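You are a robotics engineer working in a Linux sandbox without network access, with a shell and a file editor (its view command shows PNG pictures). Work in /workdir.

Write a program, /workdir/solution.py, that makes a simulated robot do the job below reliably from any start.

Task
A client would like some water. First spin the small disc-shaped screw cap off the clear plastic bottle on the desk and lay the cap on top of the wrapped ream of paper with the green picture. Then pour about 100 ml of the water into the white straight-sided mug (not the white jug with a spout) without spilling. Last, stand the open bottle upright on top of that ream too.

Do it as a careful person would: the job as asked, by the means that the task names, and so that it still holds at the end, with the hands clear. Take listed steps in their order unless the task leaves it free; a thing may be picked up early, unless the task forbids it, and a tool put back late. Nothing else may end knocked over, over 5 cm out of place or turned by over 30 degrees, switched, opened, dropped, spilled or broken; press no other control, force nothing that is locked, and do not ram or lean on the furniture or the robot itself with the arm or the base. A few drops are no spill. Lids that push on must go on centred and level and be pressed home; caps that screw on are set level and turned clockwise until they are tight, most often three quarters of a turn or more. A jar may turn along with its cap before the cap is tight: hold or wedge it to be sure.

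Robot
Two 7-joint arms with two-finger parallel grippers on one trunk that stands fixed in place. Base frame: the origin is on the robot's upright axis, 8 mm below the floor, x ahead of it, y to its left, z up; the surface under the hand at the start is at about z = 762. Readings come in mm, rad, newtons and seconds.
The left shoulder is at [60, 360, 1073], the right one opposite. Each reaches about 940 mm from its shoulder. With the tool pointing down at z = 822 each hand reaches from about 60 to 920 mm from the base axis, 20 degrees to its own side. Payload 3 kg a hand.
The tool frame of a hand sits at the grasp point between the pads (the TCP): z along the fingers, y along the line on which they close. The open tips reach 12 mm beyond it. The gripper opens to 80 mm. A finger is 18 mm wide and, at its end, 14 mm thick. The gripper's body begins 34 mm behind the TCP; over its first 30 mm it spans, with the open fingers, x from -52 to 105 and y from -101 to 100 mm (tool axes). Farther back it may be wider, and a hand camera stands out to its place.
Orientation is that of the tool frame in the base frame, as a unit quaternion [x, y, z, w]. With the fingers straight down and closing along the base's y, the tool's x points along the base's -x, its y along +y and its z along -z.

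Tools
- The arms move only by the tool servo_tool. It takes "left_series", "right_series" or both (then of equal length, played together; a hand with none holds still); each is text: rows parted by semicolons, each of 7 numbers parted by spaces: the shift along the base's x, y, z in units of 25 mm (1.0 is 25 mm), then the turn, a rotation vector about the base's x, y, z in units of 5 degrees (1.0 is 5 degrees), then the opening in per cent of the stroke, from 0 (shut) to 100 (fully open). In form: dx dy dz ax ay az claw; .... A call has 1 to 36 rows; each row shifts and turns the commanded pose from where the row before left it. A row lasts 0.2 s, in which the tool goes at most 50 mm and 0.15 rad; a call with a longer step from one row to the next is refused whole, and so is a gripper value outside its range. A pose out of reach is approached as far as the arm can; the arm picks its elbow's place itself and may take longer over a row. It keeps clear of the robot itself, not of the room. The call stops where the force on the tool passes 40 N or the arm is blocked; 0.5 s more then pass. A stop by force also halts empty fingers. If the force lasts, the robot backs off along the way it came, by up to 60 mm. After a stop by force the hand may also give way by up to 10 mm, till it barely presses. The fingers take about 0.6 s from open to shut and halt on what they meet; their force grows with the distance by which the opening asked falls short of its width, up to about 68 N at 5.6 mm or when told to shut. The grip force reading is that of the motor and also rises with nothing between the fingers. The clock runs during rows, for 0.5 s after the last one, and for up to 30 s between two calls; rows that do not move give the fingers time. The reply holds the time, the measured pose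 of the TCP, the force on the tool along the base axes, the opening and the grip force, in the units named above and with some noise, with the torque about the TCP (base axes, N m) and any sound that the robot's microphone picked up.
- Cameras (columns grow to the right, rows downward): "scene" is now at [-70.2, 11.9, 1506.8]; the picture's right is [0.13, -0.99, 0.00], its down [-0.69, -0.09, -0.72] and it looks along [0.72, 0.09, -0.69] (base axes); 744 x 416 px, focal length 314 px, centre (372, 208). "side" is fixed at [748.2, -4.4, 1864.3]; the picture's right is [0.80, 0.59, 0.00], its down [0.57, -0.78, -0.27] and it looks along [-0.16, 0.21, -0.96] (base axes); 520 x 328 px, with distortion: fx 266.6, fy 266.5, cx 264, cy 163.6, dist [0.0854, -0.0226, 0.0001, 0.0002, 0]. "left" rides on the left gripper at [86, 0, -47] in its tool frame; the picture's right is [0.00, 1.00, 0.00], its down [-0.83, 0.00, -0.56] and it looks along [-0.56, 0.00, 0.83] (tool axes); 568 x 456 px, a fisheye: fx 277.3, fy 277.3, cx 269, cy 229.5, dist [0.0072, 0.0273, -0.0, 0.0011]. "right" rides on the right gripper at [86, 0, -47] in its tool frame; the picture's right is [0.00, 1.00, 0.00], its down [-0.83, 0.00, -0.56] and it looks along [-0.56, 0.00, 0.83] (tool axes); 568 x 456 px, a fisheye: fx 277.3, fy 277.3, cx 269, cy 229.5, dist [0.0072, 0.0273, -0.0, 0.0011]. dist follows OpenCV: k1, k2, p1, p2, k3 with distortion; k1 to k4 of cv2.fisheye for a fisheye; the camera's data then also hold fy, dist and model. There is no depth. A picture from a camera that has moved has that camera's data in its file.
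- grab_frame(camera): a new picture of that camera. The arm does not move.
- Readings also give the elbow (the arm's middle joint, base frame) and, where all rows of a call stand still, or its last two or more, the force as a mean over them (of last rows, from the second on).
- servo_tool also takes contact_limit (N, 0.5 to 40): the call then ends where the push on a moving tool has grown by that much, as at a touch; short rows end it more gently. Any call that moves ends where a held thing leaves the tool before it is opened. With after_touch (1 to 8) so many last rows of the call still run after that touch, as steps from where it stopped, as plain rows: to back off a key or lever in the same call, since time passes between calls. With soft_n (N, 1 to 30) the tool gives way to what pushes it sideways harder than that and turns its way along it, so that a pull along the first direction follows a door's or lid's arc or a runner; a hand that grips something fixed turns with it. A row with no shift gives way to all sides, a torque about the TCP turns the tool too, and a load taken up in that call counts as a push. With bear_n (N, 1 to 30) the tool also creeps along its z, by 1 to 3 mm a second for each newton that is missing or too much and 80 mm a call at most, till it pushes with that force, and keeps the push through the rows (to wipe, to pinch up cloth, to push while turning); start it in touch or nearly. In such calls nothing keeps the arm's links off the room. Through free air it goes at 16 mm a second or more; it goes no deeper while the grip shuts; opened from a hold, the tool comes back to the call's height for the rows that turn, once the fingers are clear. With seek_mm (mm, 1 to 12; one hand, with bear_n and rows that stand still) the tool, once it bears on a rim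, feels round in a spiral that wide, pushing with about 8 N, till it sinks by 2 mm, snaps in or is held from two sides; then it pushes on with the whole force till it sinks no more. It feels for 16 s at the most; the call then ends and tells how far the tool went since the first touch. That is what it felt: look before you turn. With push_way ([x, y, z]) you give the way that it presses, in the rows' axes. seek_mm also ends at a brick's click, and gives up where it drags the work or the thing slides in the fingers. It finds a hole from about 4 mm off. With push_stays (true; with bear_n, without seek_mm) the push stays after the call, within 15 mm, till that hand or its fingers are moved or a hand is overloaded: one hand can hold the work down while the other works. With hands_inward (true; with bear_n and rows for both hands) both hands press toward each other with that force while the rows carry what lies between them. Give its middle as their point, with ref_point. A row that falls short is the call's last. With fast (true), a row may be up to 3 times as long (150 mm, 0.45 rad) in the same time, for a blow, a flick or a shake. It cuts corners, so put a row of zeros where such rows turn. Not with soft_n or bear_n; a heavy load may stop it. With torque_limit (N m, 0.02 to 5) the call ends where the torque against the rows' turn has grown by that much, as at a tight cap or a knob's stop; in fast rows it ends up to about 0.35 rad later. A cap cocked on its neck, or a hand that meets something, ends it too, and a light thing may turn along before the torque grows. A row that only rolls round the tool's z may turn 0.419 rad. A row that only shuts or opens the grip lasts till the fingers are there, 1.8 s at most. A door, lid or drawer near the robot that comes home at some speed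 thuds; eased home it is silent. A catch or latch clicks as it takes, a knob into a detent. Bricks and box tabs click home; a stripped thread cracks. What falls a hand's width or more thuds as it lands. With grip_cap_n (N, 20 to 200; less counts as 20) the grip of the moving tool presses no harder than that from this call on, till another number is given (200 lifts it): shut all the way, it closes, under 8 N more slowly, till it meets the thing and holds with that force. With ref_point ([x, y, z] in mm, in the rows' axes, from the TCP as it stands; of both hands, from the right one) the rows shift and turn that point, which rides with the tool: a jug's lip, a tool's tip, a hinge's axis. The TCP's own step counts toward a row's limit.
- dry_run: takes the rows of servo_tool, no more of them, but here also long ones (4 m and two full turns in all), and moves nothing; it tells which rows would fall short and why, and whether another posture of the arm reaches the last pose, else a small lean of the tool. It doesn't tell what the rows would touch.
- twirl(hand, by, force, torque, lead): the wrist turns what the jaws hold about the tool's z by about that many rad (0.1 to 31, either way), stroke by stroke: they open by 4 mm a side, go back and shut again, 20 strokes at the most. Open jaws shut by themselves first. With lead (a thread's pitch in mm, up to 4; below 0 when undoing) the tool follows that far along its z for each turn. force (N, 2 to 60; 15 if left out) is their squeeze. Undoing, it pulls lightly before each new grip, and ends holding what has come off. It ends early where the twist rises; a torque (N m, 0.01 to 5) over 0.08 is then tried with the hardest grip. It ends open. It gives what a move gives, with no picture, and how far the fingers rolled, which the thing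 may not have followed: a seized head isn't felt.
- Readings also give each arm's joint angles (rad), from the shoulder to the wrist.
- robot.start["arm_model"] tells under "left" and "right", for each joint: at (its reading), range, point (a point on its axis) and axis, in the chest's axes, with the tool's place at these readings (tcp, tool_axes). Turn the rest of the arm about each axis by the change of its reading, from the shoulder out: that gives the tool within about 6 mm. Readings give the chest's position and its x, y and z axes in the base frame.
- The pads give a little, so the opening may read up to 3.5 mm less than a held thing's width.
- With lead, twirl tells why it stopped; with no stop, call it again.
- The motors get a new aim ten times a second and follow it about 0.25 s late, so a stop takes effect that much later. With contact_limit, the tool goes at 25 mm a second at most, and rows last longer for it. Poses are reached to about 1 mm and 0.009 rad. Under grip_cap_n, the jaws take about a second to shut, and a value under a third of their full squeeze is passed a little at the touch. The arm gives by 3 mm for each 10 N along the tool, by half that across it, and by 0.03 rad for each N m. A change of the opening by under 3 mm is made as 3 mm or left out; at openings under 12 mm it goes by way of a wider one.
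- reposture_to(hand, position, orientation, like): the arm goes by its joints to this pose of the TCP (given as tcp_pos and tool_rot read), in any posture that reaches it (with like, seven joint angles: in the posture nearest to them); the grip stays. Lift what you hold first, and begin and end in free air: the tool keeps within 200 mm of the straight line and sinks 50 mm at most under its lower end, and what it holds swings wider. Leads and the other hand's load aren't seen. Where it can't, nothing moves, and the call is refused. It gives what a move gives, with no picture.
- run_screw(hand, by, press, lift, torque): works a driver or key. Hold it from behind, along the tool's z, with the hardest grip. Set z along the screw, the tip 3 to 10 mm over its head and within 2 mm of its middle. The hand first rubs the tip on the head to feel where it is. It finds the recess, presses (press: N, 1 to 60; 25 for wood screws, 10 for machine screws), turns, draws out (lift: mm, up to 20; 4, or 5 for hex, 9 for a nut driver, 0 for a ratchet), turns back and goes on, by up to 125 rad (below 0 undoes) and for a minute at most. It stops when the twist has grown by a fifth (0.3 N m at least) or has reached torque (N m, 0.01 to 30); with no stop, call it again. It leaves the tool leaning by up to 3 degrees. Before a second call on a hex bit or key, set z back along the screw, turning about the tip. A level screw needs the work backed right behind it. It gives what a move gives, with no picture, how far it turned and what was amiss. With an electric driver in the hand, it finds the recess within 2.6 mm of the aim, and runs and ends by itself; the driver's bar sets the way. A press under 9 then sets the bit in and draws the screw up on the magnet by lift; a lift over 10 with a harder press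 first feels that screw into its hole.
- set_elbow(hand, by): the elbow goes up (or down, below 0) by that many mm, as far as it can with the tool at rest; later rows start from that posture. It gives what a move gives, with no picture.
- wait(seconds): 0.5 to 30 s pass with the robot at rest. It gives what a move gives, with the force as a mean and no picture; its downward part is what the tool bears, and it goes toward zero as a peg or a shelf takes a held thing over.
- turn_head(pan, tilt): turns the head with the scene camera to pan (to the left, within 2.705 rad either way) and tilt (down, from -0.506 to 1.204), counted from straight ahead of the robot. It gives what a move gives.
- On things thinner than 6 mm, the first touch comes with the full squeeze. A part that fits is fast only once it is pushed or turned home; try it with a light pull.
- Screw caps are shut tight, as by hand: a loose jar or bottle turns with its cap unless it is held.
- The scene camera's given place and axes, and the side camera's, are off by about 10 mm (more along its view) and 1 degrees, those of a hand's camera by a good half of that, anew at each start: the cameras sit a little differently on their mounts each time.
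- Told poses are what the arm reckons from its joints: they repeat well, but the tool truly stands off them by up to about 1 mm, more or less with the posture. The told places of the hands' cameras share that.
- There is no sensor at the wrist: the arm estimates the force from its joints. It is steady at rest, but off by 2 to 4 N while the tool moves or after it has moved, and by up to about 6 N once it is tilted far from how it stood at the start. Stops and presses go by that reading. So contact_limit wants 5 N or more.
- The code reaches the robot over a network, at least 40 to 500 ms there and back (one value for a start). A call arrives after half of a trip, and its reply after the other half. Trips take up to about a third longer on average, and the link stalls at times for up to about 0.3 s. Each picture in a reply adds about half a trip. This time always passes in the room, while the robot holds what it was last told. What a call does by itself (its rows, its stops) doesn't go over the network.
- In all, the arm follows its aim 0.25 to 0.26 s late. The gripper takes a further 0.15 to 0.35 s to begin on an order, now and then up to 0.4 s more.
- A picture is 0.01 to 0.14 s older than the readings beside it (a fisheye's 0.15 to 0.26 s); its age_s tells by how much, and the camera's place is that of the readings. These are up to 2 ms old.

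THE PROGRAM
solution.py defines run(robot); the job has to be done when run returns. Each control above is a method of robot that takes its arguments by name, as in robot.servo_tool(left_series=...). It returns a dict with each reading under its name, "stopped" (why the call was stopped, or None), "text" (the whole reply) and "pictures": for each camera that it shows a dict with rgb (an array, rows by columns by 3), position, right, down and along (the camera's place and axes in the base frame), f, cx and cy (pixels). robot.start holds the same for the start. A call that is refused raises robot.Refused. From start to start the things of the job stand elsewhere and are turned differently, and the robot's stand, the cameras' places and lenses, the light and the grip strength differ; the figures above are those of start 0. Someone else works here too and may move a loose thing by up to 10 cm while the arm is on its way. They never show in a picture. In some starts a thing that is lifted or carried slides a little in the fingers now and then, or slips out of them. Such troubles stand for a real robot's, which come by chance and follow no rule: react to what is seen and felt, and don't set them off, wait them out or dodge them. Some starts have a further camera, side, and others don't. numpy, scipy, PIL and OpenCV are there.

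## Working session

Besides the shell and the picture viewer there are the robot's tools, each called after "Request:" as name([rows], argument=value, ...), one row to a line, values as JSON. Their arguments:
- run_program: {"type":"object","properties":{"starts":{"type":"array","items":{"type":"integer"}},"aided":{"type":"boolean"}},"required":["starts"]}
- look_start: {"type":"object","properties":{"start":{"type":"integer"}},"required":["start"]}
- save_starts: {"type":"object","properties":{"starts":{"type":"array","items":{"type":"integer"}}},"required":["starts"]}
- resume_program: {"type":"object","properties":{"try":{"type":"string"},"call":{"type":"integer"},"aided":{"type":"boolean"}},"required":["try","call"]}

Start 0 reads:
time: 0.0
left_tcp_pos: [339.3, 412.6, 1190.6]
left_tool_rot: [0.001, 1.0, 0.0, 0.0]
left_contact_force: [0.0, 0.0, 0.0]
left_ft_torque: [0.0, 0.0, 0.0]
left_grip_width: 80.1
left_finger_force: 0.0
left_joint angles: [-0.075, -0.887, -0.073, 2.512, -0.058, 1.517, -0.119]
left_elbow: [-132.9, 351.8, 1335.9]
right_tcp_pos: [580.9, 47.8, 1136.4]
right_tool_rot: [0.0, 1.0, 0.0, 0.0]
right_contact_force: [0.0, 0.0, 0.0]
right_ft_torque: [0.0, 0.0, 0.0]
right_grip_width: 80.1
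right_finger_force: 0.1
right_joint angles: [0.6, 0.333, 0.079, 1.454, -0.026, 1.356, 0.679]
right_elbow: [206.1, -252.8, 1345.1]
chest position: [-0.1, 0.0, 1072.9]
chest axes: [[1.0, -0.0005, 0.0], [0.0005, 1.0, 0.0], [0.0, 0.0, 1.0]]
head pan, tilt: [0.127, 0.764]
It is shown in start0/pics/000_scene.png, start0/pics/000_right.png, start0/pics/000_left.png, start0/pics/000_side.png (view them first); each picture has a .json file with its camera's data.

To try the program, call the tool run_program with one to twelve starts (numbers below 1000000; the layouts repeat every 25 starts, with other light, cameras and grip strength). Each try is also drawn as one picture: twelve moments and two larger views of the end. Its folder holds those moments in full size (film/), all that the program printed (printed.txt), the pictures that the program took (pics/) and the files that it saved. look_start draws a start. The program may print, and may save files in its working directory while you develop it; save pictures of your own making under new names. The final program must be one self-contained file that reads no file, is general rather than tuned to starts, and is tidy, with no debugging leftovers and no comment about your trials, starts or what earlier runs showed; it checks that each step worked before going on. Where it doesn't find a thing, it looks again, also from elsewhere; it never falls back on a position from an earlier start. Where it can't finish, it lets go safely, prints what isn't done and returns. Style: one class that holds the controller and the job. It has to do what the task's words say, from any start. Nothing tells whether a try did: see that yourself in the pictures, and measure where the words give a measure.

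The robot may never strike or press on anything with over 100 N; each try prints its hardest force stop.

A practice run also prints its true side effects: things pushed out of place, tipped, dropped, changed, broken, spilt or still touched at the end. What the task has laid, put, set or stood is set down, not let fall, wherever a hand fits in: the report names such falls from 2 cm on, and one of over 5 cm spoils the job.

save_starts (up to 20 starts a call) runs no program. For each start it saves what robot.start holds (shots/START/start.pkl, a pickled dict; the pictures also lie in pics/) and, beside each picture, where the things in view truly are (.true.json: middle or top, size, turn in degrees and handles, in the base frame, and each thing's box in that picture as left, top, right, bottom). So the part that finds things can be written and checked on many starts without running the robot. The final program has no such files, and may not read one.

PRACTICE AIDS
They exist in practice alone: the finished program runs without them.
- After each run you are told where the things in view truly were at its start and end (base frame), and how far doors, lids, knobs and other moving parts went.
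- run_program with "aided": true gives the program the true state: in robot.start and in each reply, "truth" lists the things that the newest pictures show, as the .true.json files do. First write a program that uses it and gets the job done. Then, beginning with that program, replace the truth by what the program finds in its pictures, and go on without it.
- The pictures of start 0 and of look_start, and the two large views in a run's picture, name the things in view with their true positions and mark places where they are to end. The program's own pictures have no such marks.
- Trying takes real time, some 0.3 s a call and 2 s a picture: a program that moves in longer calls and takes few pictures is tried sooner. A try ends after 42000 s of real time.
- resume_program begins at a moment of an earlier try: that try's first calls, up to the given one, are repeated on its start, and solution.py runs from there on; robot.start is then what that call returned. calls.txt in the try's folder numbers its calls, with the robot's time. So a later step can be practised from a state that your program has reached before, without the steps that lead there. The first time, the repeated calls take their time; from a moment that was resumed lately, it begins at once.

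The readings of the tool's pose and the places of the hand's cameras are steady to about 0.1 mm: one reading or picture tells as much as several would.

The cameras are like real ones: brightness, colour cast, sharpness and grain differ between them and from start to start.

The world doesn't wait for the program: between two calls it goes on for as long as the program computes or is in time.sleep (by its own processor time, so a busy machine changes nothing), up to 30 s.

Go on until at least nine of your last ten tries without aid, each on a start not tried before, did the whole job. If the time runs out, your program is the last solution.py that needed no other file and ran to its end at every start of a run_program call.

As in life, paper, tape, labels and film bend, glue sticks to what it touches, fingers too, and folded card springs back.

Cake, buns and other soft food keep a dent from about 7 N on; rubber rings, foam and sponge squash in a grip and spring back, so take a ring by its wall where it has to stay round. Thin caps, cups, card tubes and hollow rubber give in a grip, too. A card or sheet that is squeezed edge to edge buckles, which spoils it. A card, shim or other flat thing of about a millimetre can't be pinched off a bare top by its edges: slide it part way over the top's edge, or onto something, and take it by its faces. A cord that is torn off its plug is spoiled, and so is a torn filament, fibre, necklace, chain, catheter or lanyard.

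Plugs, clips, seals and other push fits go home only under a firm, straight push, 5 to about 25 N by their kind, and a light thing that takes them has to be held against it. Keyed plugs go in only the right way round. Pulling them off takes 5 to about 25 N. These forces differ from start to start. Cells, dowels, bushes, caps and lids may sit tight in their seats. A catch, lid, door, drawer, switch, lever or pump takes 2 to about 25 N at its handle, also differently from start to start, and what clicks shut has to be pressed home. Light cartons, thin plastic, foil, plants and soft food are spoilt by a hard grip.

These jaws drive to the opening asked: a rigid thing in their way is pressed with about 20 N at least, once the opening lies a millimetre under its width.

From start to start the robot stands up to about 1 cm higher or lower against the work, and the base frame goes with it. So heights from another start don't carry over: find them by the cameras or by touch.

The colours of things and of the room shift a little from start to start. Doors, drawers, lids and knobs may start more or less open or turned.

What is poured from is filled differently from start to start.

```bash
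cd /workdir; ls -laR . | head -50; for f in start0/pics/*.json; do echo $f; cat $f; echo; done; nproc; python3 -c "import cv2, scipy, numpy; print(cv2.__version__, scipy.__version__, numpy.__version__)"
```

```text
.:
total 16
drwxr-xr-x  4 agent agent 4096 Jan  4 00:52 .
drwxr-xr-x 22 root  root  4096 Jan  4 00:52 ..
drwxr-xr-x  2 agent agent 4096 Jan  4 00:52 pics
drwxr-xr-x  3 agent agent 4096 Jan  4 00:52 start0

./pics:
total 8
drwxr-xr-x 2 agent agent 4096 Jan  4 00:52 .
drwxr-xr-x 4 agent agent 4096 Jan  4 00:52 ..

./start0:
total 12
drwxr-xr-x 3 agent agent 4096 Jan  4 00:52 .
drwxr-xr-x 4 agent agent 4096 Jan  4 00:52 ..
drwxr-xr-x 2 agent agent 4096 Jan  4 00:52 pics

./start0/pics:
total 1424
drwxr-xr-x 2 agent agent   4096 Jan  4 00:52 .
drwxr-xr-x 3 agent agent   4096 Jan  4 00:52 ..
-rw-r--r-- 1 agent agent    267 Jan  1  1970 000_left.json
-rw-r--r-- 1 agent agent 358303 Jan  1  1970 000_left.png
-rw-r--r-- 1 agent agent    264 Jan  1  1970 000_right.json
-rw-r--r-- 1 agent agent 324543 Jan  1  1970 000_right.png
-rw-r--r-- 1 agent agent    194 Jan  1  1970 000_scene.json
-rw-r--r-- 1 agent agent 476057 Jan  1  1970 000_scene.png
-rw-r--r-- 1 agent agent    271 Jan  1  1970 000_side.json
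-rw-r--r-- 1 agent agent 262993 Jan  1  1970 000_side.png
start0/pics/000_left.json
{"position": [253.5, 412.9, 1237.5], "right": [0.0008, 1.0, 0.0003], "down": [0.8281, -0.0008, 0.5605], "along": [0.5605, -0.0002, -0.8281], "f": 277.3, "cx": 269.0, "cy": 229.5, "fy": 277.3, "dist": [0.0072, 0.0273, -0.0, 0.0011], "model": "fisheye", "age_s": 0.236}
start0/pics/000_right.json
{"position": [494.5, 48.5, 1184.1], "right": [-0.0009, 1.0, -0.0001], "down": [0.828, 0.0008, 0.5608], "along": [0.5608, 0.0004, -0.828], "f": 277.3, "cx": 269.0, "cy": 229.5, "fy": 277.3, "dist": [0.0072, 0.0273, -0.0, 0.0011], "model": "fisheye", "age_s": 0.217}
start0/pics/000_scene.json
{"position": [-70.2, 11.9, 1506.8], "right": [0.1258, -0.9921, 0.0], "down": [-0.687, -0.0871, -0.7215], "along": [0.7157, 0.0907, -0.6925], "f": 313.8, "cx": 372.0, "cy": 208.0, "age_s": 0.131}
start0/pics/000_side.json
{"position": [748.2, -4.4, 1864.3], "right": [0.8045, 0.594, 0.0], "down": [0.5727, -0.7757, -0.2653], "along": [-0.1576, 0.2134, -0.9642], "f": 266.6, "cx": 264.0, "cy": 163.6, "fy": 266.5, "dist": [0.0854, -0.0226, 0.0001, 0.0002, 0], "model": "radial", "age_s": 0.102}
2
4.12.0 1.16.1 2.3.5
```

View /workdir/start0/pics/000_scene.png

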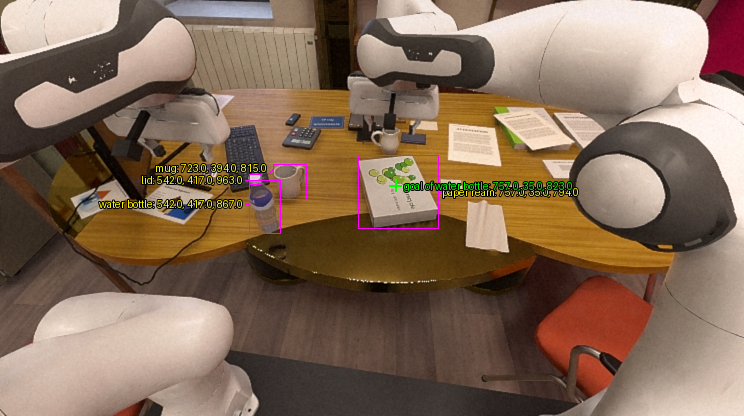

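View /workdir/start0/pics/000_right.png

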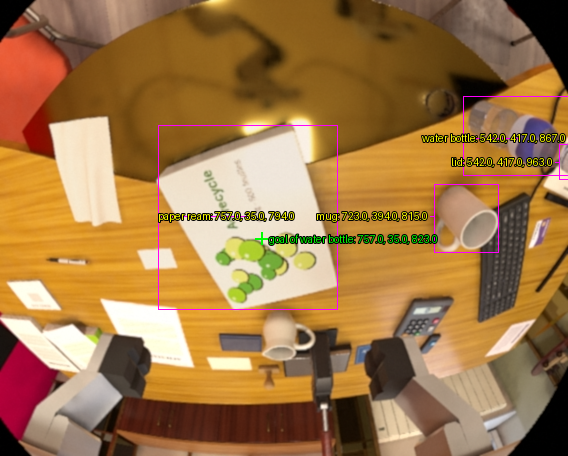

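View /workdir/start0/pics/000_left.png

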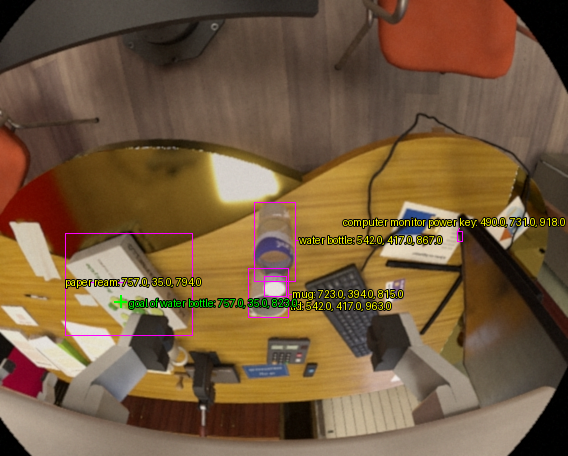

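View /workdir/start0/pics/000_side.png

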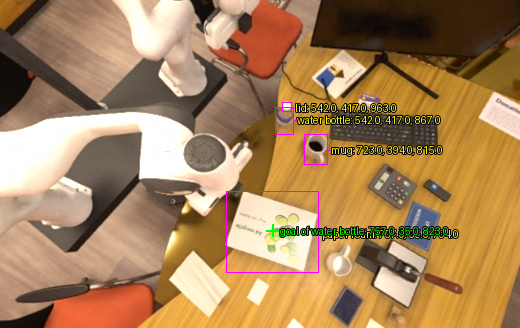

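Request:
save_starts(starts=[0,1,2,3,4,5,6,7,8,9,10,11,12,13,14,15,16,17,18,19])

```text
shots/0: start.pkl, pics/000_scene.true.json, pics/000_right.true.json, pics/000_left.true.json, pics/000_side.true.json
shots/1: start.pkl, pics/000_scene.true.json, pics/000_right.true.json, pics/000_left.true.json, pics/000_side.true.json
shots/2: start.pkl, pics/000_scene.true.json, pics/000_right.true.json, pics/000_left.true.json, pics/000_side.true.json
shots/3: start.pkl, pics/000_scene.true.json, pics/000_right.true.json, pics/000_left.true.json, pics/000_side.true.json
shots/4: start.pkl, pics/000_scene.true.json, pics/000_right.true.json, pics/000_left.true.json, pics/000_side.true.json
shots/5: start.pkl, pics/000_scene.true.json, pics/000_right.true.json, pics/000_left.true.json, pics/000_side.true.json
shots/6: start.pkl, pics/000_scene.true.json, pics/000_right.true.json, pics/000_left.true.json, pics/000_side.true.json
shots/7: start.pkl, pics/000_scene.true.json, pics/000_right.true.json, pics/000_left.true.json, pics/000_side.true.json
shots/8: start.pkl, pics/000_scene.true.json, pics/000_right.true.json, pics/000_left.true.json, pics/000_side.true.json
shots/9: start.pkl, pics/000_scene.true.json, pics/000_right.true.json, pics/000_left.true.json, pics/000_side.true.json
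shots/10: start.pkl, pics/000_scene.true.json, pics/000_right.true.json, pics/000_left.true.json, pics/000_side.true.json
shots/11: start.pkl, pics/000_scene.true.json, pics/000_right.true.json, pics/000_left.true.json, pics/000_side.true.json
shots/12: start.pkl, pics/000_scene.true.json, pics/000_right.true.json, pics/000_left.true.json, pics/000_side.true.json
shots/13: start.pkl, pics/000_scene.true.json, pics/000_right.true.json, pics/000_left.true.json, pics/000_side.true.json
shots/14: start.pkl, pics/000_scene.true.json, pics/000_right.true.json, pics/000_left.true.json, pics/000_side.true.json
shots/15: start.pkl, pics/000_scene.true.json, pics/000_right.true.json, pics/000_left.true.json, pics/000_side.true.json
shots/16: start.pkl, pics/000_scene.true.json, pics/000_right.true.json, pics/000_left.true.json, pics/000_side.true.json
shots/17: start.pkl, pics/000_scene.true.json, pics/000_right.true.json, pics/000_left.true.json, pics/000_side.true.json
shots/18: start.pkl, pics/000_scene.true.json, pics/000_right.true.json, pics/000_left.true.json, pics/000_side.true.json
shots/19: start.pkl, pics/000_scene.true.json, pics/000_right.true.json, pics/000_left.true.json, pics/000_side.true.json
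```

Request:
save_starts(starts=[20,21,22,23,24,25,26,27,28,29,30,31,32,33,34,35,36,37,38,39])

```text
shots/20: start.pkl, pics/000_scene.true.json, pics/000_right.true.json, pics/000_left.true.json, pics/000_side.true.json
shots/21: start.pkl, pics/000_scene.true.json, pics/000_right.true.json, pics/000_left.true.json, pics/000_side.true.json
shots/22: start.pkl, pics/000_scene.true.json, pics/000_right.true.json, pics/000_left.true.json, pics/000_side.true.json
shots/23: start.pkl, pics/000_scene.true.json, pics/000_right.true.json, pics/000_left.true.json, pics/000_side.true.json
shots/24: start.pkl, pics/000_scene.true.json, pics/000_right.true.json, pics/000_left.true.json, pics/000_side.true.json
shots/25: start.pkl, pics/000_scene.true.json, pics/000_right.true.json, pics/000_left.true.json, pics/000_side.true.json
shots/26: start.pkl, pics/000_scene.true.json, pics/000_right.true.json, pics/000_left.true.json, pics/000_side.true.json
shots/27: start.pkl, pics/000_scene.true.json, pics/000_right.true.json, pics/000_left.true.json, pics/000_side.true.json
shots/28: start.pkl, pics/000_scene.true.json, pics/000_right.true.json, pics/000_left.true.json, pics/000_side.true.json
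shots/29: start.pkl, pics/000_scene.true.json, pics/000_right.true.json, pics/000_left.true.json, pics/000_side.true.json
shots/30: start.pkl, pics/000_scene.true.json, pics/000_right.true.json, pics/000_left.true.json, pics/000_side.true.json
shots/31: start.pkl, pics/000_scene.true.json, pics/000_right.true.json, pics/000_left.true.json, pics/000_side.true.json
shots/32: start.pkl, pics/000_scene.true.json, pics/000_right.true.json, pics/000_left.true.json, pics/000_side.true.json
shots/33: start.pkl, pics/000_scene.true.json, pics/000_right.true.json, pics/000_left.true.json, pics/000_side.true.json
shots/34: start.pkl, pics/000_scene.true.json, pics/000_right.true.json, pics/000_left.true.json, pics/000_side.true.json
shots/35: start.pkl, pics/000_scene.true.json, pics/000_right.true.json, pics/000_left.true.json, pics/000_side.true.json
shots/36: start.pkl, pics/000_scene.true.json, pics/000_right.true.json, pics/000_left.true.json, pics/000_side.true.json
shots/37: start.pkl, pics/000_scene.true.json, pics/000_right.true.json, pics/000_left.true.json, pics/000_side.true.json
shots/38: start.pkl, pics/000_scene.true.json, pics/000_right.true.json, pics/000_left.true.json, pics/000_side.true.json
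shots/39: start.pkl, pics/000_scene.true.json, pics/000_right.true.json, pics/000_left.true.json, pics/000_side.true.json
```

```bash
cd /workdir; ls shots/0 shots/0/pics; cat shots/0/pics/000_scene.true.json; echo; cat shots/0/pics/000_left.true.json; python3 -c "
import pickle
d=pickle.load(open('shots/0/start.pkl','rb'))
for k,v in d.items():
    if k=='pictures':
        for c,p in v.items(): print(c,{a:(b.shape if a=='rgb' else b) for a,b in p.items()})
    else: print(k,repr(v))
"
```

```text
shots/0:
pics
start.pkl

shots/0/pics:
000_left.json
000_left.png
000_left.true.json
000_right.json
000_right.png
000_right.true.json
000_scene.json
000_scene.png
000_scene.true.json
000_side.json
000_side.png
000_side.true.json
{"time_s": 0.0, "things": [{"name": "water bottle", "centre": [542.0, 417.0, 867.0], "size": [66.0, 66.0, 198.0], "yaw": -157.0, "tilt": 0, "foot_top_z": [768.0, 966.0], "box": [249, 180, 280, 233]}, {"name": "paper ream", "centre": [757.0, 35.0, 794.0], "size": [300.0, 212.0, 52.0], "yaw": -161.0, "tilt": 0, "foot_top_z": [768.0, 820.0], "box": [358, 155, 438, 228]}, {"name": "mug", "centre": [723.0, 394.0, 815.0], "size": [116.0, 78.0, 95.0], "yaw": -36.0, "tilt": 0, "foot_top_z": [768.0, 863.0], "handles": [[767.0, 363.0, 823.0]], "box": [273, 164, 306, 199]}, {"name": "lid", "centre": [542.0, 417.0, 963.0], "size": [32.0, 32.0, 12.0], "yaw": -157.0, "tilt": 0, "foot_top_z": [957.0, 969.0], "box": [249, 174, 261, 184]}, {"name": "computer monitor power key", "centre": [490.0, 731.0, 918.0], "handles": [[491.0, 730.0, 918.0]], "moves": "slides", "axis": [-0.49, 0.87, 0.0], "now": -0.0, "shut_open": [0.0, 2.0]}]}
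{"time_s": 0.0, "things": [{"name": "water bottle", "centre": [542.0, 417.0, 867.0], "size": [66.0, 66.0, 198.0], "yaw": -157.0, "tilt": 0, "foot_top_z": [768.0, 966.0], "box": [254, 202, 295, 281]}, {"name": "paper ream", "centre": [757.0, 35.0, 794.0], "size": [300.0, 212.0, 52.0], "yaw": -161.0, "tilt": 0, "foot_top_z": [768.0, 820.0], "box": [65, 233, 192, 335]}, {"name": "mug", "centre": [723.0, 394.0, 815.0], "size": [116.0, 78.0, 95.0], "yaw": -36.0, "tilt": 0, "foot_top_z": [768.0, 863.0], "handles": [[767.0, 363.0, 823.0]], "box": [248, 268, 288, 317]}, {"name": "lid", "centre": [542.0, 417.0, 963.0], "size": [32.0, 32.0, 12.0], "yaw": -157.0, "tilt": 0, "foot_top_z": [957.0, 969.0], "box": [264, 276, 286, 296]}, {"name": "computer monitor power key", "centre": [490.0, 731.0, 918.0], "handles": [[491.0, 730.0, 918.0]], "moves": "slides", "axis": [-0.49, 0.87, 0.0], "now": -0.0, "shut_open": [0.0, 2.0], "box": [457, 231, 462, 241]}]}stopped None
text 'time: 0.0\nleft_tcp_pos: [339.3, 412.6, 1190.6]\nleft_tool_rot: [0.001, 1.0, 0.0, 0.0]\nleft_contact_force: [0.0, 0.0, 0.0]\nleft_ft_torque: [0.0, 0.0, 0.0]\nleft_grip_width: 80.1\nleft_finger_force: 0.0\nleft_joint angles: [-0.075, -0.887, -0.073, 2.512, -0.058, 1.517, -0.119]\nleft_elbow: [-132.9, 351.8, 1335.9]\nright_tcp_pos: [580.9, 47.8, 1136.4]\nright_tool_rot: [0.0, 1.0, 0.0, 0.0]\nright_contact_force: [0.0, 0.0, 0.0]\nright_ft_torque: [0.0, 0.0, 0.0]\nright_grip_width: 80.1\nright_finger_force: 0.1\nright_joint angles: [0.6, 0.333, 0.079, 1.454, -0.026, 1.356, 0.679]\nright_elbow: [206.1, -252.8, 1345.1]\nchest position: [-0.1, 0.0, 1072.9]\nchest axes: [[1.0, -0.0005, 0.0], [0.0005, 1.0, 0.0], [0.0, 0.0, 1.0]]\nhead pan, tilt: [0.127, 0.764]'
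time 0.0
left_tcp_pos [339.3, 412.6, 1190.6]
left_tool_rot [0.001, 1.0, 0.0, 0.0]
left_contact_force [0.0, 0.0, 0.0]
left_ft_torque [0.0, 0.0, 0.0]
left_grip_width 80.1
left_finger_force 0.0
left_joint angles [-0.075, -0.887, -0.073, 2.512, -0.058, 1.517, -0.119]
left_elbow [-132.9, 351.8, 1335.9]
right_tcp_pos [580.9, 47.8, 1136.4]
right_tool_rot [0.0, 1.0, 0.0, 0.0]
right_contact_force [0.0, 0.0, 0.0]
right_ft_torque [0.0, 0.0, 0.0]
right_grip_width 80.1
right_finger_force 0.1
right_joint angles [0.6, 0.333, 0.079, 1.454, -0.026, 1.356, 0.679]
right_elbow [206.1, -252.8, 1345.1]
chest position [-0.1, 0.0, 1072.9]
chest axes [[1.0, -0.0005, 0.0], [0.0005, 1.0, 0.0], [0.0, 0.0, 1.0]]
head pan, tilt [0.127, 0.764]
scene {'position': array([ -70.2,   11.9, 1506.8]), 'right': array([ 0.1258, -0.9921,  0.    ]), 'down': array([-0.687 , -0.0871, -0.7215]), 'along': array([ 0.7157,  0.0907, -0.6925]), 'f': 313.8, 'cx': 372.0, 'cy': 208.0, 'age_s': 0.131, 'rgb': (416, 744, 3)}
right {'position': array([ 494.5,   48.5, 1184.1]), 'right': array([-9.e-04,  1.e+00, -1.e-04]), 'down': array([8.280e-01, 8.000e-04, 5.608e-01]), 'along': array([ 5.608e-01,  4.000e-04, -8.280e-01]), 'f': 277.3, 'cx': 269.0, 'cy': 229.5, 'fy': 277.3, 'dist': array([ 0.0072,  0.0273, -0.    ,  0.0011]), 'model': 'fisheye', 'age_s': 0.217, 'rgb': (456, 568, 3)}
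left {'position': array([ 253.5,  412.9, 1237.5]), 'right': array([8.e-04, 1.e+00, 3.e-04]), 'down': array([ 8.281e-01, -8.000e-04,  5.605e-01]), 'along': array([ 5.605e-01, -2.000e-04, -8.281e-01]), 'f': 277.3, 'cx': 269.0, 'cy': 229.5, 'fy': 277.3, 'dist': array([ 0.0072,  0.0273, -0.    ,  0.0011]), 'model': 'fisheye', 'age_s': 0.236, 'rgb': (456, 568, 3)}
side {'position': array([ 748.2,   -4.4, 1864.3]), 'right': array([0.8045, 0.594 , 0.    ]), 'down': array([ 0.5727, -0.7757, -0.2653]), 'along': array([-0.1576,  0.2134, -0.9642]), 'f': 266.6, 'cx': 264.0, 'cy': 163.6, 'fy': 266.5, 'dist': array([ 0.0854, -0.0226,  0.0001,  0.0002,  0.    ]), 'model': 'radial', 'age_s': 0.102, 'rgb': (328, 520, 3)}
arm_model {'left': {'at': [-0.07522, -0.8868, -0.07418, 2.51118, -0.0576, 1.51634, -0.11956], 'range': [[-2.86234, 2.86234], [-1.72788, 1.72788], [-2.86234, 2.86234], [0.10472, 3.03687], [-2.86234, 2.86234], [-0.57596, 3.12414], [-3.64774, 2.07694]], 'point': [[60.0, 360.0, 0.0], [60.0, 360.0, 0.0], [-184.2, 341.6, 199.7], [-132.9, 351.6, 263.4], [251.8, 402.3, 324.7], [251.8, 402.3, 324.7], [339.1, 412.8, 217.6]], 'axis': [[0.0, 0.0, -1.0], [-0.0752, 0.9972, 0.0], [0.7729, 0.0583, -0.6318], [-0.1216, 0.9909, -0.0574], [-0.9914, -0.1185, 0.0547], [-0.1187, 0.9929, 0.0001], [0.0003, -0.0001, 1.0]], 'slides': [False, False, False, False, False, False, False], 'tcp': [339.1, 412.8, 117.6], 'tool_axes': [[-1.0, 0.0006, 0.0003], [0.0006, 1.0, 0.0001], [-0.0003, 0.0001, -1.0]]}, 'right': {'at': [0.60022, 0.33301, 0.07837, 1.45421, -0.02653, 1.35577, 0.67928], 'range': [[-2.86234, 2.86234], [-1.72788, 1.72788], [-2.86234, 2.86234], [0.10472, 3.03687], [-2.86234, 2.86234], [-0.57596, 3.12414], [-3.64774, 2.07694]], 'point': [[60.0, -360.0, 0.0], [60.0, -360.0, 0.0], [145.2, -301.7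, 298.6], [205.7, -252.4, 271.8], [512.5, -7.2, 270.3], [512.5, -7.2, 270.3], [580.9, 48.1, 163.3]], 'axis': [[0.0, 0.0, 1.0], [-0.5648, 0.8253, 0.0], [0.2697, 0.1846, 0.9451], [-0.6241, 0.7809, 0.0256], [0.7597, 0.6142, -0.2136], [-0.6287, 0.7776, -0.0003], [-0.0001, -0.0004, -1.0]], 'slides': [False, False, False, False, False, False, False], 'tcp': [580.9, 48.0, 63.3], 'tool_axes': [[-1.0, -0.0007, 0.0001], [-0.0007, 1.0, -0.0004], [-0.0001, -0.0004, -1.0]]}}
```

```bash
cd /workdir; cat > summ.py <<'E'
import pickle,json,glob,sys,os
def truth(s):
    T={}
    for f in glob.glob(f'shots/{s}/pics/*.true.json'):
        for t in json.load(open(f))['things']: T[t['name']]=t
    return T
if __name__=='__main__':
  for s in sorted(int(x) for x in os.listdir('shots')):
    d=pickle.load(open(f'shots/{s}/start.pkl','rb')); T=truth(s)
    o=f'{s:3d} '
    for n in ['water bottle','mug','paper ream']:
        t=T.get(n)
        o+= f"{n[:3]} {[int(x) for x in t['centre']]} {[int(x) for x in t['size']]} y{int(t['yaw'])} " if t else n+' none '
    o+=f" lid {T['lid']['size']} {T['lid']['foot_top_z']} z0 {T['mug']['foot_top_z'][0]} key {T.get('computer monitor power key',{}).get('centre')}"
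    print(o)
    print('      ',d['left_tcp_pos'],d['right_tcp_pos'],d['head pan, tilt'],d['chest position'],list(d['pictures']),[ (round(p['f']),p['rgb'].shape[:2]) for p in d['pictures'].values()], [n for n in T if n not in ['water bottle','mug','paper ream','lid','computer monitor power key']])
E
python3 summ.py
```

```text
  0 wat [542, 417, 867] [66, 66, 198] y-157 mug [723, 394, 815] [116, 78, 95] y-36 pap [757, 35, 794] [300, 212, 52] y-161  lid [32.0, 32.0, 12.0] [957.0, 969.0] z0 768.0 key [490.0, 731.0, 918.0]
       [339.3, 412.6, 1190.6] [580.9, 47.8, 1136.4] [0.127, 0.764] [-0.1, 0.0, 1072.9] ['scene', 'right', 'left', 'side'] [(314, (416, 744)), (277, (456, 568)), (277, (456, 568)), (267, (328, 520))] []
  1 wat [646, 216, 851] [66, 66, 198] y-133 mug [594, 39, 799] [116, 78, 95] y-93 pap [789, -112, 778] [300, 212, 52] y-95  lid [32.0, 32.0, 12.0] [941.0, 953.0] z0 752.0 key [531.0, 545.0, 902.0]
       [550.9, 345.0, 1097.2] [577.5, -123.2, 1105.1] [-0.042, 0.841] [0.1, -0.0, 1073.0] ['scene', 'right', 'left', 'side'] [(268, (416, 744)), (277, (456, 568)), (277, (456, 568)), (309, (328, 520))] ['computer monitor', 'home buying leaflet']
  2 wat [708, 329, 855] [66, 66, 198] y-129 mug [665, 149, 803] [116, 78, 95] y-89 pap [868, 9, 782] [300, 212, 52] y-91  lid [32.0, 32.0, 12.0] [945.0, 957.0] z0 756.0 key [575.0, 651.0, 906.0]
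       [370.0, 369.3, 1126.1] [530.5, -9.2, 1132.7] [-0.112, 0.759] [0.0, -0.2, 1073.0] ['scene', 'right', 'left', 'side'] [(297, (416, 744)), (277, (456, 568)), (277, (456, 568)), (433, (328, 520))] []
  3 wat [771, 196, 855] [66, 66, 198] y-58 mug [646, 229, 804] [116, 78, 95] y-68 pap [733, -105, 782] [300, 212, 52] y179  lid [32.0, 32.0, 12.0] [946.0, 958.0] z0 756.0 key [459.0, 611.0, 906.0]
       [415.1, 306.9, 1140.8] [536.2, -60.4, 1115.8] [0.054, 0.798] [0.0, -0.0, 1073.1] ['scene', 'right', 'left', 'side'] [(287, (416, 744)), (277, (456, 568)), (277, (456, 568)), (282, (328, 520))] []
  4 wat [671, 381, 855] [66, 66, 198] y-126 mug [638, 199, 803] [116, 78, 95] y-86 pap [849, 71, 782] [300, 212, 52] y-88  lid [32.0, 32.0, 12.0] [945.0, 957.0] z0 756.0 key [520.0, 696.0, 906.0]
       [438.5, 370.7, 1094.5] [565.6, 15.4, 1137.0] [0.415, 0.592] [0.0, 0.0, 1072.9] ['scene', 'right', 'left', 'side'] [(345, (416, 744)), (277, (456, 568)), (277, (456, 568)), (305, (328, 520))] []
  5 wat [489, 487, 850] [66, 66, 198] y-114 mug [733, 376, 798] [116, 78, 95] y40 pap [785, 60, 777] [300, 212, 52] y-70  lid [32.0, 32.0, 12.0] [940.0, 952.0] z0 751.0 key [429.0, 686.0, 901.0]
       [406.1, 560.8, 1146.6] [407.2, 54.0, 1096.9] [0.01, 0.93] [-0.0, 0.1, 1073.2] ['scene', 'right', 'left', 'side'] [(257, (416, 744)), (277, (456, 568)), (277, (456, 568)), (263, (328, 520))] ['computer monitor']
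  6 wat [727, 308, 864] [66, 66, 198] y145 mug [493, 246, 812] [116, 78, 95] y96 pap [685, -30, 791] [300, 212, 52] y36  lid [32.0, 32.0, 12.0] [954.0, 966.0] z0 765.0 key [406.0, 614.0, 915.0]
       [399.4, 342.8, 1101.1] [482.7, -50.2, 1121.2] [0.155, 0.618] [-0.1, -0.1, 1073.1] ['scene', 'right', 'left', 'side'] [(286, (416, 744)), (277, (456, 568)), (277, (456, 568)), (272, (328, 520))] []
  7 wat [729, 321, 856] [66, 66, 198] y-17 mug [570, 380, 805] [116, 78, 95] y79 pap [784, 26, 783] [300, 212, 52] y-37  lid [32.0, 32.0, 12.0] [947.0, 959.0] z0 757.0 key [529.0, 670.0, 907.0]
       [359.6, 368.4, 1092.6] [586.6, -69.5, 1154.6] [0.091, 0.557] [-0.1, 0.1, 1072.9] ['scene', 'right', 'left', 'side'] [(259, (416, 744)), (277, (456, 568)), (277, (456, 568)), (389, (328, 520))] []
  8 wat [771, -187, 851] [66, 66, 198] y-168 mug [625, -300, 799] [116, 78, 95] y-128 pap [695, -537, 778] [300, 212, 52] y-130  lid [32.0, 32.0, 12.0] [941.0, 953.0] z0 752.0 key [870.0, 148.0, 902.0]
       [555.1, 10.3, 1155.8] [423.4, -450.6, 1175.3] [-0.291, 0.775] [0.0, -0.1, 1073.1] ['scene', 'right', 'left', 'side'] [(253, (416, 744)), (277, (456, 568)), (277, (456, 568)), (301, (328, 520))] []
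  9 wat [668, 415, 862] [66, 66, 198] y-123 mug [645, 232, 810] [116, 78, 95] y-83 pap [862, 115, 789] [300, 212, 52] y-85  lid [32.0, 32.0, 12.0] [952.0, 964.0] z0 763.0 key [501.0, 722.0, 913.0]
       [371.6, 387.4, 1153.5] [482.4, 50.8, 1166.5] [0.29, 0.838] [0.1, 0.0, 1073.0] ['scene', 'right', 'left', 'side'] [(264, (416, 744)), (277, (456, 568)), (277, (456, 568)), (402, (328, 520))] []
 10 wat [630, 402, 853] [66, 66, 198] y-125 mug [601, 219, 801] [116, 78, 95] y-85 pap [815, 95, 780] [300, 212, 52] y-87  lid [32.0, 32.0, 12.0] [943.0, 955.0] z0 754.0 key [472.0, 713.0, 904.0]
       [312.4, 418.2, 1118.7] [333.2, 43.6, 1171.5] [0.424, 0.548] [-0.1, 0.1, 1072.9] ['scene', 'right', 'left', 'side'] [(291, (416, 744)), (277, (456, 568)), (277, (456, 568)), (275, (328, 520))] []
 11 wat [515, 277, 851] [66, 66, 198] y-92 mug [748, 174, 799] [116, 78, 95] y25 pap [774, -67, 778] [300, 212, 52] y-93  lid [32.0, 32.0, 12.0] [941.0, 953.0] z0 752.0 key [494.0, 581.0, 902.0]
       [442.9, 341.1, 1168.8] [575.0, -90.0, 1134.9] [0.068, 0.909] [0.0, -0.1, 1073.0] ['scene', 'right', 'left', 'side'] [(335, (416, 744)), (277, (456, 568)), (277, (456, 568)), (288, (328, 520))] []
 12 wat [633, 296, 863] [66, 66, 198] y-135 mug [572, 122, 811] [116, 78, 95] y-95 pap [759, -39, 790] [300, 212, 52] y-97  lid [32.0, 32.0, 12.0] [953.0, 965.0] z0 764.0 key [533.0, 630.0, 914.0]
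       [476.2, 426.8, 1107.0] [533.5, -38.9, 1199.8] [-0.12, 0.771] [-0.0, -0.1, 1072.9] ['scene', 'right', 'left', 'side'] [(302, (416, 744)), (277, (456, 568)), (277, (456, 568)), (332, (328, 520))] []
 13 wat [648, 223, 864] [66, 66, 198] y-134 mug [593, 47, 813] [116, 78, 95] y-94 pap [786, -107, 791] [300, 212, 52] y-96  lid [32.0, 32.0, 12.0] [955.0, 967.0] z0 765.0 key [538.0, 555.0, 915.0]
       [584.7, 323.8, 1189.9] [612.9, -119.9, 1196.8] [-0.091, 0.754] [0.2, -0.1, 1072.8] ['scene', 'right', 'left', 'side'] [(255, (416, 744)), (277, (456, 568)), (277, (456, 568)), (433, (328, 520))] ['computer monitor']
 14 wat [664, 358, 860] [66, 66, 198] y-123 mug [641, 175, 808] [116, 78, 95] y-83 pap [858, 58, 787] [300, 212, 52] y-85  lid [32.0, 32.0, 12.0] [950.0, 962.0] z0 761.0 key [498.0, 665.0, 911.0]
       [411.6, 403.6, 1108.2] [485.0, 19.2, 1177.2] [0.478, 0.737] [-0.0, 0.1, 1073.0] ['scene', 'right', 'left', 'side'] [(279, (416, 744)), (277, (456, 568)), (277, (456, 568)), (283, (328, 520))] []
 15 wat [632, 235, 866] [66, 66, 198] y-133 mug [578, 58, 815] [116, 78, 95] y-93 pap [772, -94, 793] [300, 212, 52] y-95  lid [32.0, 32.0, 12.0] [957.0, 969.0] z0 767.0 key [519.0, 565.0, 917.0]
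       [475.3, 329.7, 1139.6] [566.7, -125.0, 1165.7] [0.202, 0.663] [-0.2, -0.0, 1073.0] ['scene', 'right', 'left', 'side'] [(274, (416, 744)), (277, (456, 568)), (277, (456, 568)), (433, (328, 520))] []
 16 wat [728, 339, 864] [66, 66, 198] y-131 mug [680, 160, 812] [116, 78, 95] y-91 pap [879, 14, 791] [300, 212, 52] y-93  lid [32.0, 32.0, 12.0] [954.0, 966.0] z0 765.0 key [605.0, 665.0, 915.0]
       [516.7, 466.2, 1162.5] [531.5, -52.5, 1152.4] [0.03, 0.771] [0.2, 0.0, 1073.0] ['scene', 'right', 'left', 'side'] [(273, (416, 744)), (277, (456, 568)), (277, (456, 568)), (433, (328, 520))] []
 17 wat [582, 437, 854] [66, 66, 198] y34 mug [822, 298, 803] [116, 78, 95] y-9 pap [845, 39, 781] [300, 212, 52] y-80  lid [32.0, 32.0, 12.0] [945.0, 957.0] z0 755.0 key [551.0, 668.0, 905.0]
       [395.8, 478.9, 1152.4] [483.8, 32.8, 1135.4] [0.504, 0.517] [-0.1, -0.2, 1072.9] ['scene', 'right', 'left', 'side'] [(300, (416, 744)), (277, (456, 568)), (277, (456, 568)), (433, (328, 520))] []
 18 wat [830, 137, 861] [66, 66, 198] y31 mug [692, 135, 809] [116, 78, 95] y110 pap [832, -109, 788] [300, 212, 52] y-95  lid [32.0, 32.0, 12.0] [951.0, 963.0] z0 762.0 key [582.0, 551.0, 912.0]
       [498.9, 297.5, 1118.5] [579.8, -126.3, 1105.1] [0.075, 0.499] [-0.0, 0.2, 1073.1] ['scene', 'right', 'left', 'side'] [(259, (416, 744)), (277, (456, 568)), (277, (456, 568)), (433, (328, 520))] []
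 19 wat [774, 309, 851] [66, 66, 198] y152 mug [630, 216, 800] [116, 78, 95] y-169 pap [873, 47, 778] [300, 212, 52] y-86  lid [32.0, 32.0, 12.0] [942.0, 954.0] z0 752.0 key [524.0, 661.0, 902.0]
       [494.6, 378.5, 1096.5] [520.9, -25.8, 1118.4] [0.065, 0.592] [-0.1, 0.1, 1073.0] ['scene', 'right', 'left', 'side'] [(264, (416, 744)), (277, (456, 568)), (277, (456, 568)), (296, (328, 520))] []
 20 wat [608, 326, 859] [66, 66, 198] y-132 mug [557, 149, 807] [116, 78, 95] y-92 pap [754, 0, 786] [300, 212, 52] y-94  lid [32.0, 32.0, 12.0] [949.0, 961.0] z0 760.0 key [489.0, 654.0, 910.0]
       [404.0, 349.1, 1147.1] [607.0, -8.2, 1168.1] [0.4, 0.754] [0.0, 0.1, 1073.0] ['scene', 'right', 'left', 'side'] [(259, (416, 744)), (277, (456, 568)), (277, (456, 568)), (287, (328, 520))] []
 21 wat [658, 237, 850] [66, 66, 198] y-131 mug [609, 58, 798] [116, 78, 95] y-91 pap [808, -88, 777] [300, 212, 52] y-93  lid [32.0, 32.0, 12.0] [940.0, 952.0] z0 751.0 key [535.0, 563.0, 901.0]
       [501.7, 294.3, 1136.9] [653.7, -80.4, 1145.7] [0.127, 0.756] [0.2, 0.1, 1072.9] ['scene', 'right', 'left', 'side'] [(343, (416, 744)), (277, (456, 568)), (277, (456, 568)), (358, (328, 520))] []
 22 wat [604, 282, 852] [66, 66, 198] y-129 mug [562, 102, 800] [116, 78, 95] y-89 pap [767, -37, 779] [300, 212, 52] y-91  lid [32.0, 32.0, 12.0] [942.0, 954.0] z0 753.0 key [468.0, 604.0, 903.0]
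       [515.8, 425.2, 1100.6] [587.4, -73.9, 1179.2] [0.37, 0.62] [-0.2, -0.0, 1073.0] ['scene', 'right', 'left', 'side'] [(281, (416, 744)), (277, (456, 568)), (277, (456, 568)), (433, (328, 520))] ['computer monitor', 'home buying leaflet']
 23 wat [796, 68, 854] [66, 66, 198] y-95 mug [500, 137, 802] [116, 78, 95] y-123 pap [715, -195, 781] [300, 212, 52] y83  lid [32.0, 32.0, 12.0] [944.0, 956.0] z0 755.0 key [514.0, 530.0, 905.0]
       [511.0, 219.7, 1153.9] [549.5, -235.0, 1090.0] [-0.023, 0.784] [0.0, 0.2, 1073.2] ['scene', 'right', 'left', 'side'] [(254, (416, 744)), (277, (456, 568)), (277, (456, 568)), (376, (328, 520))] ['paper slip', 'paper napkin']
 24 wat [835, 249, 860] [66, 66, 198] y95 mug [551, 143, 808] [116, 78, 95] y-85 pap [696, -119, 787] [300, 212, 52] y-150  lid [32.0, 32.0, 12.0] [950.0, 962.0] z0 761.0 key [466.0, 600.0, 911.0]
       [458.4, 381.6, 1124.4] [519.6, -58.2, 1153.2] [-0.112, 0.642] [0.1, -0.2, 1072.7] ['scene', 'right', 'left', 'side'] [(288, (416, 744)), (277, (456, 568)), (277, (456, 568)), (320, (328, 520))] ['computer monitor']
 25 wat [542, 417, 850] [66, 66, 198] y-157 mug [723, 395, 799] [116, 78, 95] y-36 pap [757, 35, 777] [300, 212, 52] y-161  lid [32.0, 32.0, 12.0] [941.0, 953.0] z0 751.0 key [490.0, 732.0, 901.0]
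       [358.3, 415.6, 1102.1] [332.1, 51.9, 1151.5] [0.014, 0.593] [-0.1, -0.1, 1072.9] ['scene', 'right', 'left', 'side'] [(288, (416, 744)), (277, (456, 568)), (277, (456, 568)), (433, (328, 520))] []
 26 wat [646, 215, 867] [66, 66, 198] y-133 mug [594, 39, 815] [116, 78, 95] y-93 pap [789, -113, 794] [300, 212, 52] y-95  lid [32.0, 32.0, 12.0] [957.0, 969.0] z0 768.0 key [531.0, 545.0, 918.0]
       [544.7, 310.6, 1168.3] [564.6, -117.7, 1139.0] [0.106, 0.745] [0.0, -0.0, 1073.1] ['scene', 'right', 'left', 'side'] [(276, (416, 744)), (277, (456, 568)), (277, (456, 568)), (433, (328, 520))] ['computer monitor']
 27 wat [708, 328, 861] [66, 66, 198] y-129 mug [665, 149, 809] [116, 78, 95] y-89 pap [868, 9, 788] [300, 212, 52] y-91  lid [32.0, 32.0, 12.0] [951.0, 963.0] z0 762.0 key [575.0, 651.0, 912.0]
       [405.0, 403.4, 1146.6] [484.6, -23.5, 1179.4] [-0.065, 0.586] [-0.1, -0.0, 1073.0] ['scene', 'right', 'left', 'side'] [(270, (416, 744)), (277, (456, 568)), (277, (456, 568)), (433, (328, 520))] []
 28 wat [771, 196, 851] [66, 66, 198] y-58 mug [646, 229, 800] [116, 78, 95] y-68 pap [733, -105, 778] [300, 212, 52] y179  lid [32.0, 32.0, 12.0] [942.0, 954.0] z0 752.0 key [459.0, 611.0, 902.0]
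       [460.7, 260.5, 1120.3] [535.4, -74.9, 1149.1] [0.281, 0.819] [-0.2, 0.1, 1073.0] ['scene', 'right', 'left', 'side'] [(283, (416, 744)), (277, (456, 568)), (277, (456, 568)), (296, (328, 520))] []
 29 wat [671, 381, 860] [66, 66, 198] y-126 mug [638, 199, 809] [116, 78, 95] y-86 pap [849, 71, 787] [300, 212, 52] y-88  lid [32.0, 32.0, 12.0] [951.0, 963.0] z0 761.0 key [520.0, 695.0, 911.0]
       [489.5, 409.2, 1196.6] [483.3, 39.0, 1123.7] [0.178, 0.723] [0.1, 0.1, 1073.0] ['scene', 'right', 'left', 'side'] [(334, (416, 744)), (277, (456, 568)), (277, (456, 568)), (409, (328, 520))] []
 30 wat [489, 487, 858] [66, 66, 198] y-114 mug [733, 376, 806] [116, 78, 95] y40 pap [785, 60, 785] [300, 212, 52] y-70  lid [32.0, 32.0, 12.0] [948.0, 960.0] z0 759.0 key [429.0, 686.0, 909.0]
       [359.6, 432.3, 1141.9] [475.7, 95.7, 1170.8] [0.173, 0.585] [0.1, 0.0, 1073.0] ['scene', 'right', 'left', 'side'] [(323, (416, 744)), (277, (456, 568)), (277, (456, 568)), (355, (328, 520))] []
 31 wat [827, 317, 853] [66, 66, 198] y145 mug [593, 256, 802] [116, 78, 95] y96 pap [784, -20, 780] [300, 212, 52] y36  lid [32.0, 32.0, 12.0] [944.0, 956.0] z0 754.0 key [506.0, 623.0, 904.0]
       [503.7, 430.3, 1115.0] [661.2, -50.4, 1126.1] [-0.089, 0.876] [0.0, 0.1, 1073.0] ['scene', 'right', 'left', 'side'] [(324, (416, 744)), (277, (456, 568)), (277, (456, 568)), (433, (328, 520))] ['computer monitor', 'home buying leaflet']
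 32 wat [729, 321, 864] [66, 66, 198] y-17 mug [570, 380, 813] [116, 78, 95] y79 pap [784, 26, 791] [300, 212, 52] y-37  lid [32.0, 32.0, 12.0] [955.0, 967.0] z0 765.0 key [529.0, 670.0, 915.0]
       [509.6, 465.6, 1134.9] [526.6, -39.3, 1164.6] [0.093, 0.738] [-0.1, -0.0, 1073.2] ['scene', 'right', 'left', 'side'] [(262, (416, 744)), (277, (456, 568)), (277, (456, 568)), (282, (328, 520))] []
 33 wat [534, 346, 864] [66, 66, 198] y-123 mug [511, 162, 812] [116, 78, 95] y-83 pap [728, 45, 791] [300, 212, 52] y-85  lid [32.0, 32.0, 12.0] [954.0, 966.0] z0 765.0 key [367.0, 652.0, 915.0]
       [391.6, 405.6, 1102.3] [514.4, 6.9, 1193.5] [0.133, 0.948] [0.1, 0.1, 1072.9] ['scene', 'right', 'left', 'side'] [(277, (416, 744)), (277, (456, 568)), (277, (456, 568)), (310, (328, 520))] []
 34 wat [668, 416, 863] [66, 66, 198] y-123 mug [645, 232, 812] [116, 78, 95] y-83 pap [862, 115, 790] [300, 212, 52] y-85  lid [32.0, 32.0, 12.0] [954.0, 966.0] z0 764.0 key [501.0, 722.0, 914.0]
       [371.9, 484.1, 1134.5] [485.0, 16.0, 1133.4] [0.236, 0.778] [-0.0, 0.1, 1073.1] ['scene', 'right', 'left', 'side'] [(299, (416, 744)), (277, (456, 568)), (277, (456, 568)), (433, (328, 520))] []
 35 wat [630, 402, 855] [66, 66, 198] y-125 mug [601, 219, 804] [116, 78, 95] y-85 pap [815, 96, 782] [300, 212, 52] y-87  lid [32.0, 32.0, 12.0] [946.0, 958.0] z0 756.0 key [471.0, 713.0, 906.0]
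       [455.4, 512.9, 1191.2] [535.6, 25.2, 1152.4] [0.356, 0.803] [0.0, 0.1, 1073.0] ['scene', 'right', 'left', 'side'] [(257, (416, 744)), (277, (456, 568)), (277, (456, 568)), (433, (328, 520))] []
 36 wat [515, 277, 866] [66, 66, 198] y-92 mug [748, 174, 814] [116, 78, 95] y25 pap [774, -67, 793] [300, 212, 52] y-93  lid [32.0, 32.0, 12.0] [956.0, 968.0] z0 767.0 key [494.0, 581.0, 917.0]
       [345.4, 340.9, 1139.6] [569.0, -64.0, 1161.6] [0.236, 0.578] [-0.2, -0.1, 1072.8] ['scene', 'right', 'left', 'side'] [(280, (416, 744)), (277, (456, 568)), (277, (456, 568)), (433, (328, 520))] []
 37 wat [633, 296, 850] [66, 66, 198] y-135 mug [572, 122, 798] [116, 78, 95] y-95 pap [759, -39, 777] [300, 212, 52] y-97  lid [32.0, 32.0, 12.0] [940.0, 952.0] z0 751.0 key [533.0, 630.0, 901.0]
       [423.2, 298.1, 1147.9] [408.6, -40.6, 1082.8] [0.44, 0.901] [-0.1, -0.0, 1073.1] ['scene', 'right', 'left', 'side'] [(270, (416, 744)), (277, (456, 568)), (277, (456, 568)), (390, (328, 520))] []
 38 wat [648, 223, 857] [66, 66, 198] y-134 mug [593, 47, 806] [116, 78, 95] y-94 pap [786, -107, 784] [300, 212, 52] y-96  lid [32.0, 32.0, 12.0] [948.0, 960.0] z0 758.0 key [538.0, 555.0, 908.0]
       [584.4, 374.9, 1099.7] [604.7, -72.1, 1152.7] [0.145, 0.801] [-0.0, 0.1, 1073.2] ['scene', 'right', 'left', 'side'] [(314, (416, 744)), (277, (456, 568)), (277, (456, 568)), (433, (328, 520))] ['computer monitor', 'home buying leaflet', 'parking card']
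 39 wat [664, 358, 851] [66, 66, 198] y-123 mug [641, 175, 799] [116, 78, 95] y-83 pap [858, 58, 778] [300, 212, 52] y-85  lid [32.0, 32.0, 12.0] [941.0, 953.0] z0 752.0 key [498.0, 665.0, 902.0]
       [396.8, 384.6, 1091.6] [550.9, -57.3, 1127.4] [0.054, 0.681] [0.1, -0.1, 1073.0] ['scene', 'right', 'left', 'side'] [(318, (416, 744)), (277, (456, 568)), (277, (456, 568)), (292, (328, 520))] []
```

```bash
cd /workdir; cat > mont.py <<'E'
import pickle,sys,cv2,numpy as np
def mont(ims,cols,name):
    h=max(i.shape[0] for i in ims);w=max(i.shape[1] for i in ims)
    rows=(len(ims)+cols-1)//cols
    M=np.zeros((rows*h,cols*w,3),np.uint8)
    for k,i in enumerate(ims):
        M[k//cols*h:k//cols*h+i.shape[0],k%cols*w:k%cols*w+i.shape[1]]=i
    cv2.imwrite(name,M[...,::-1])
if __name__=='__main__':
    cam=sys.argv[1];cols=int(sys.argv[2]);name=sys.argv[3]
    ims=[]
    for s in sys.argv[4:]:
        d=pickle.load(open(f'shots/{s}/start.pkl','rb'))
        if cam not in d['pictures']: continue
        i=d['pictures'][cam]['rgb'].copy()
        cv2.putText(i,s,(5,25),0,0.9,(255,0,0),2); ims.append(i)
    mont(ims,cols,name)
E
mkdir -p v; python3 mont.py side 3 v/a.png 0 1 3 5 6 7 8 11 17 18 19 23;python3 mont.py scene 2 v/b.png 1 3 5 6 7 8 11 17; python3 mont.py scene 2 v/c.png 18 19 23 24 31 33 2 16
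```

```text
(no output)
```

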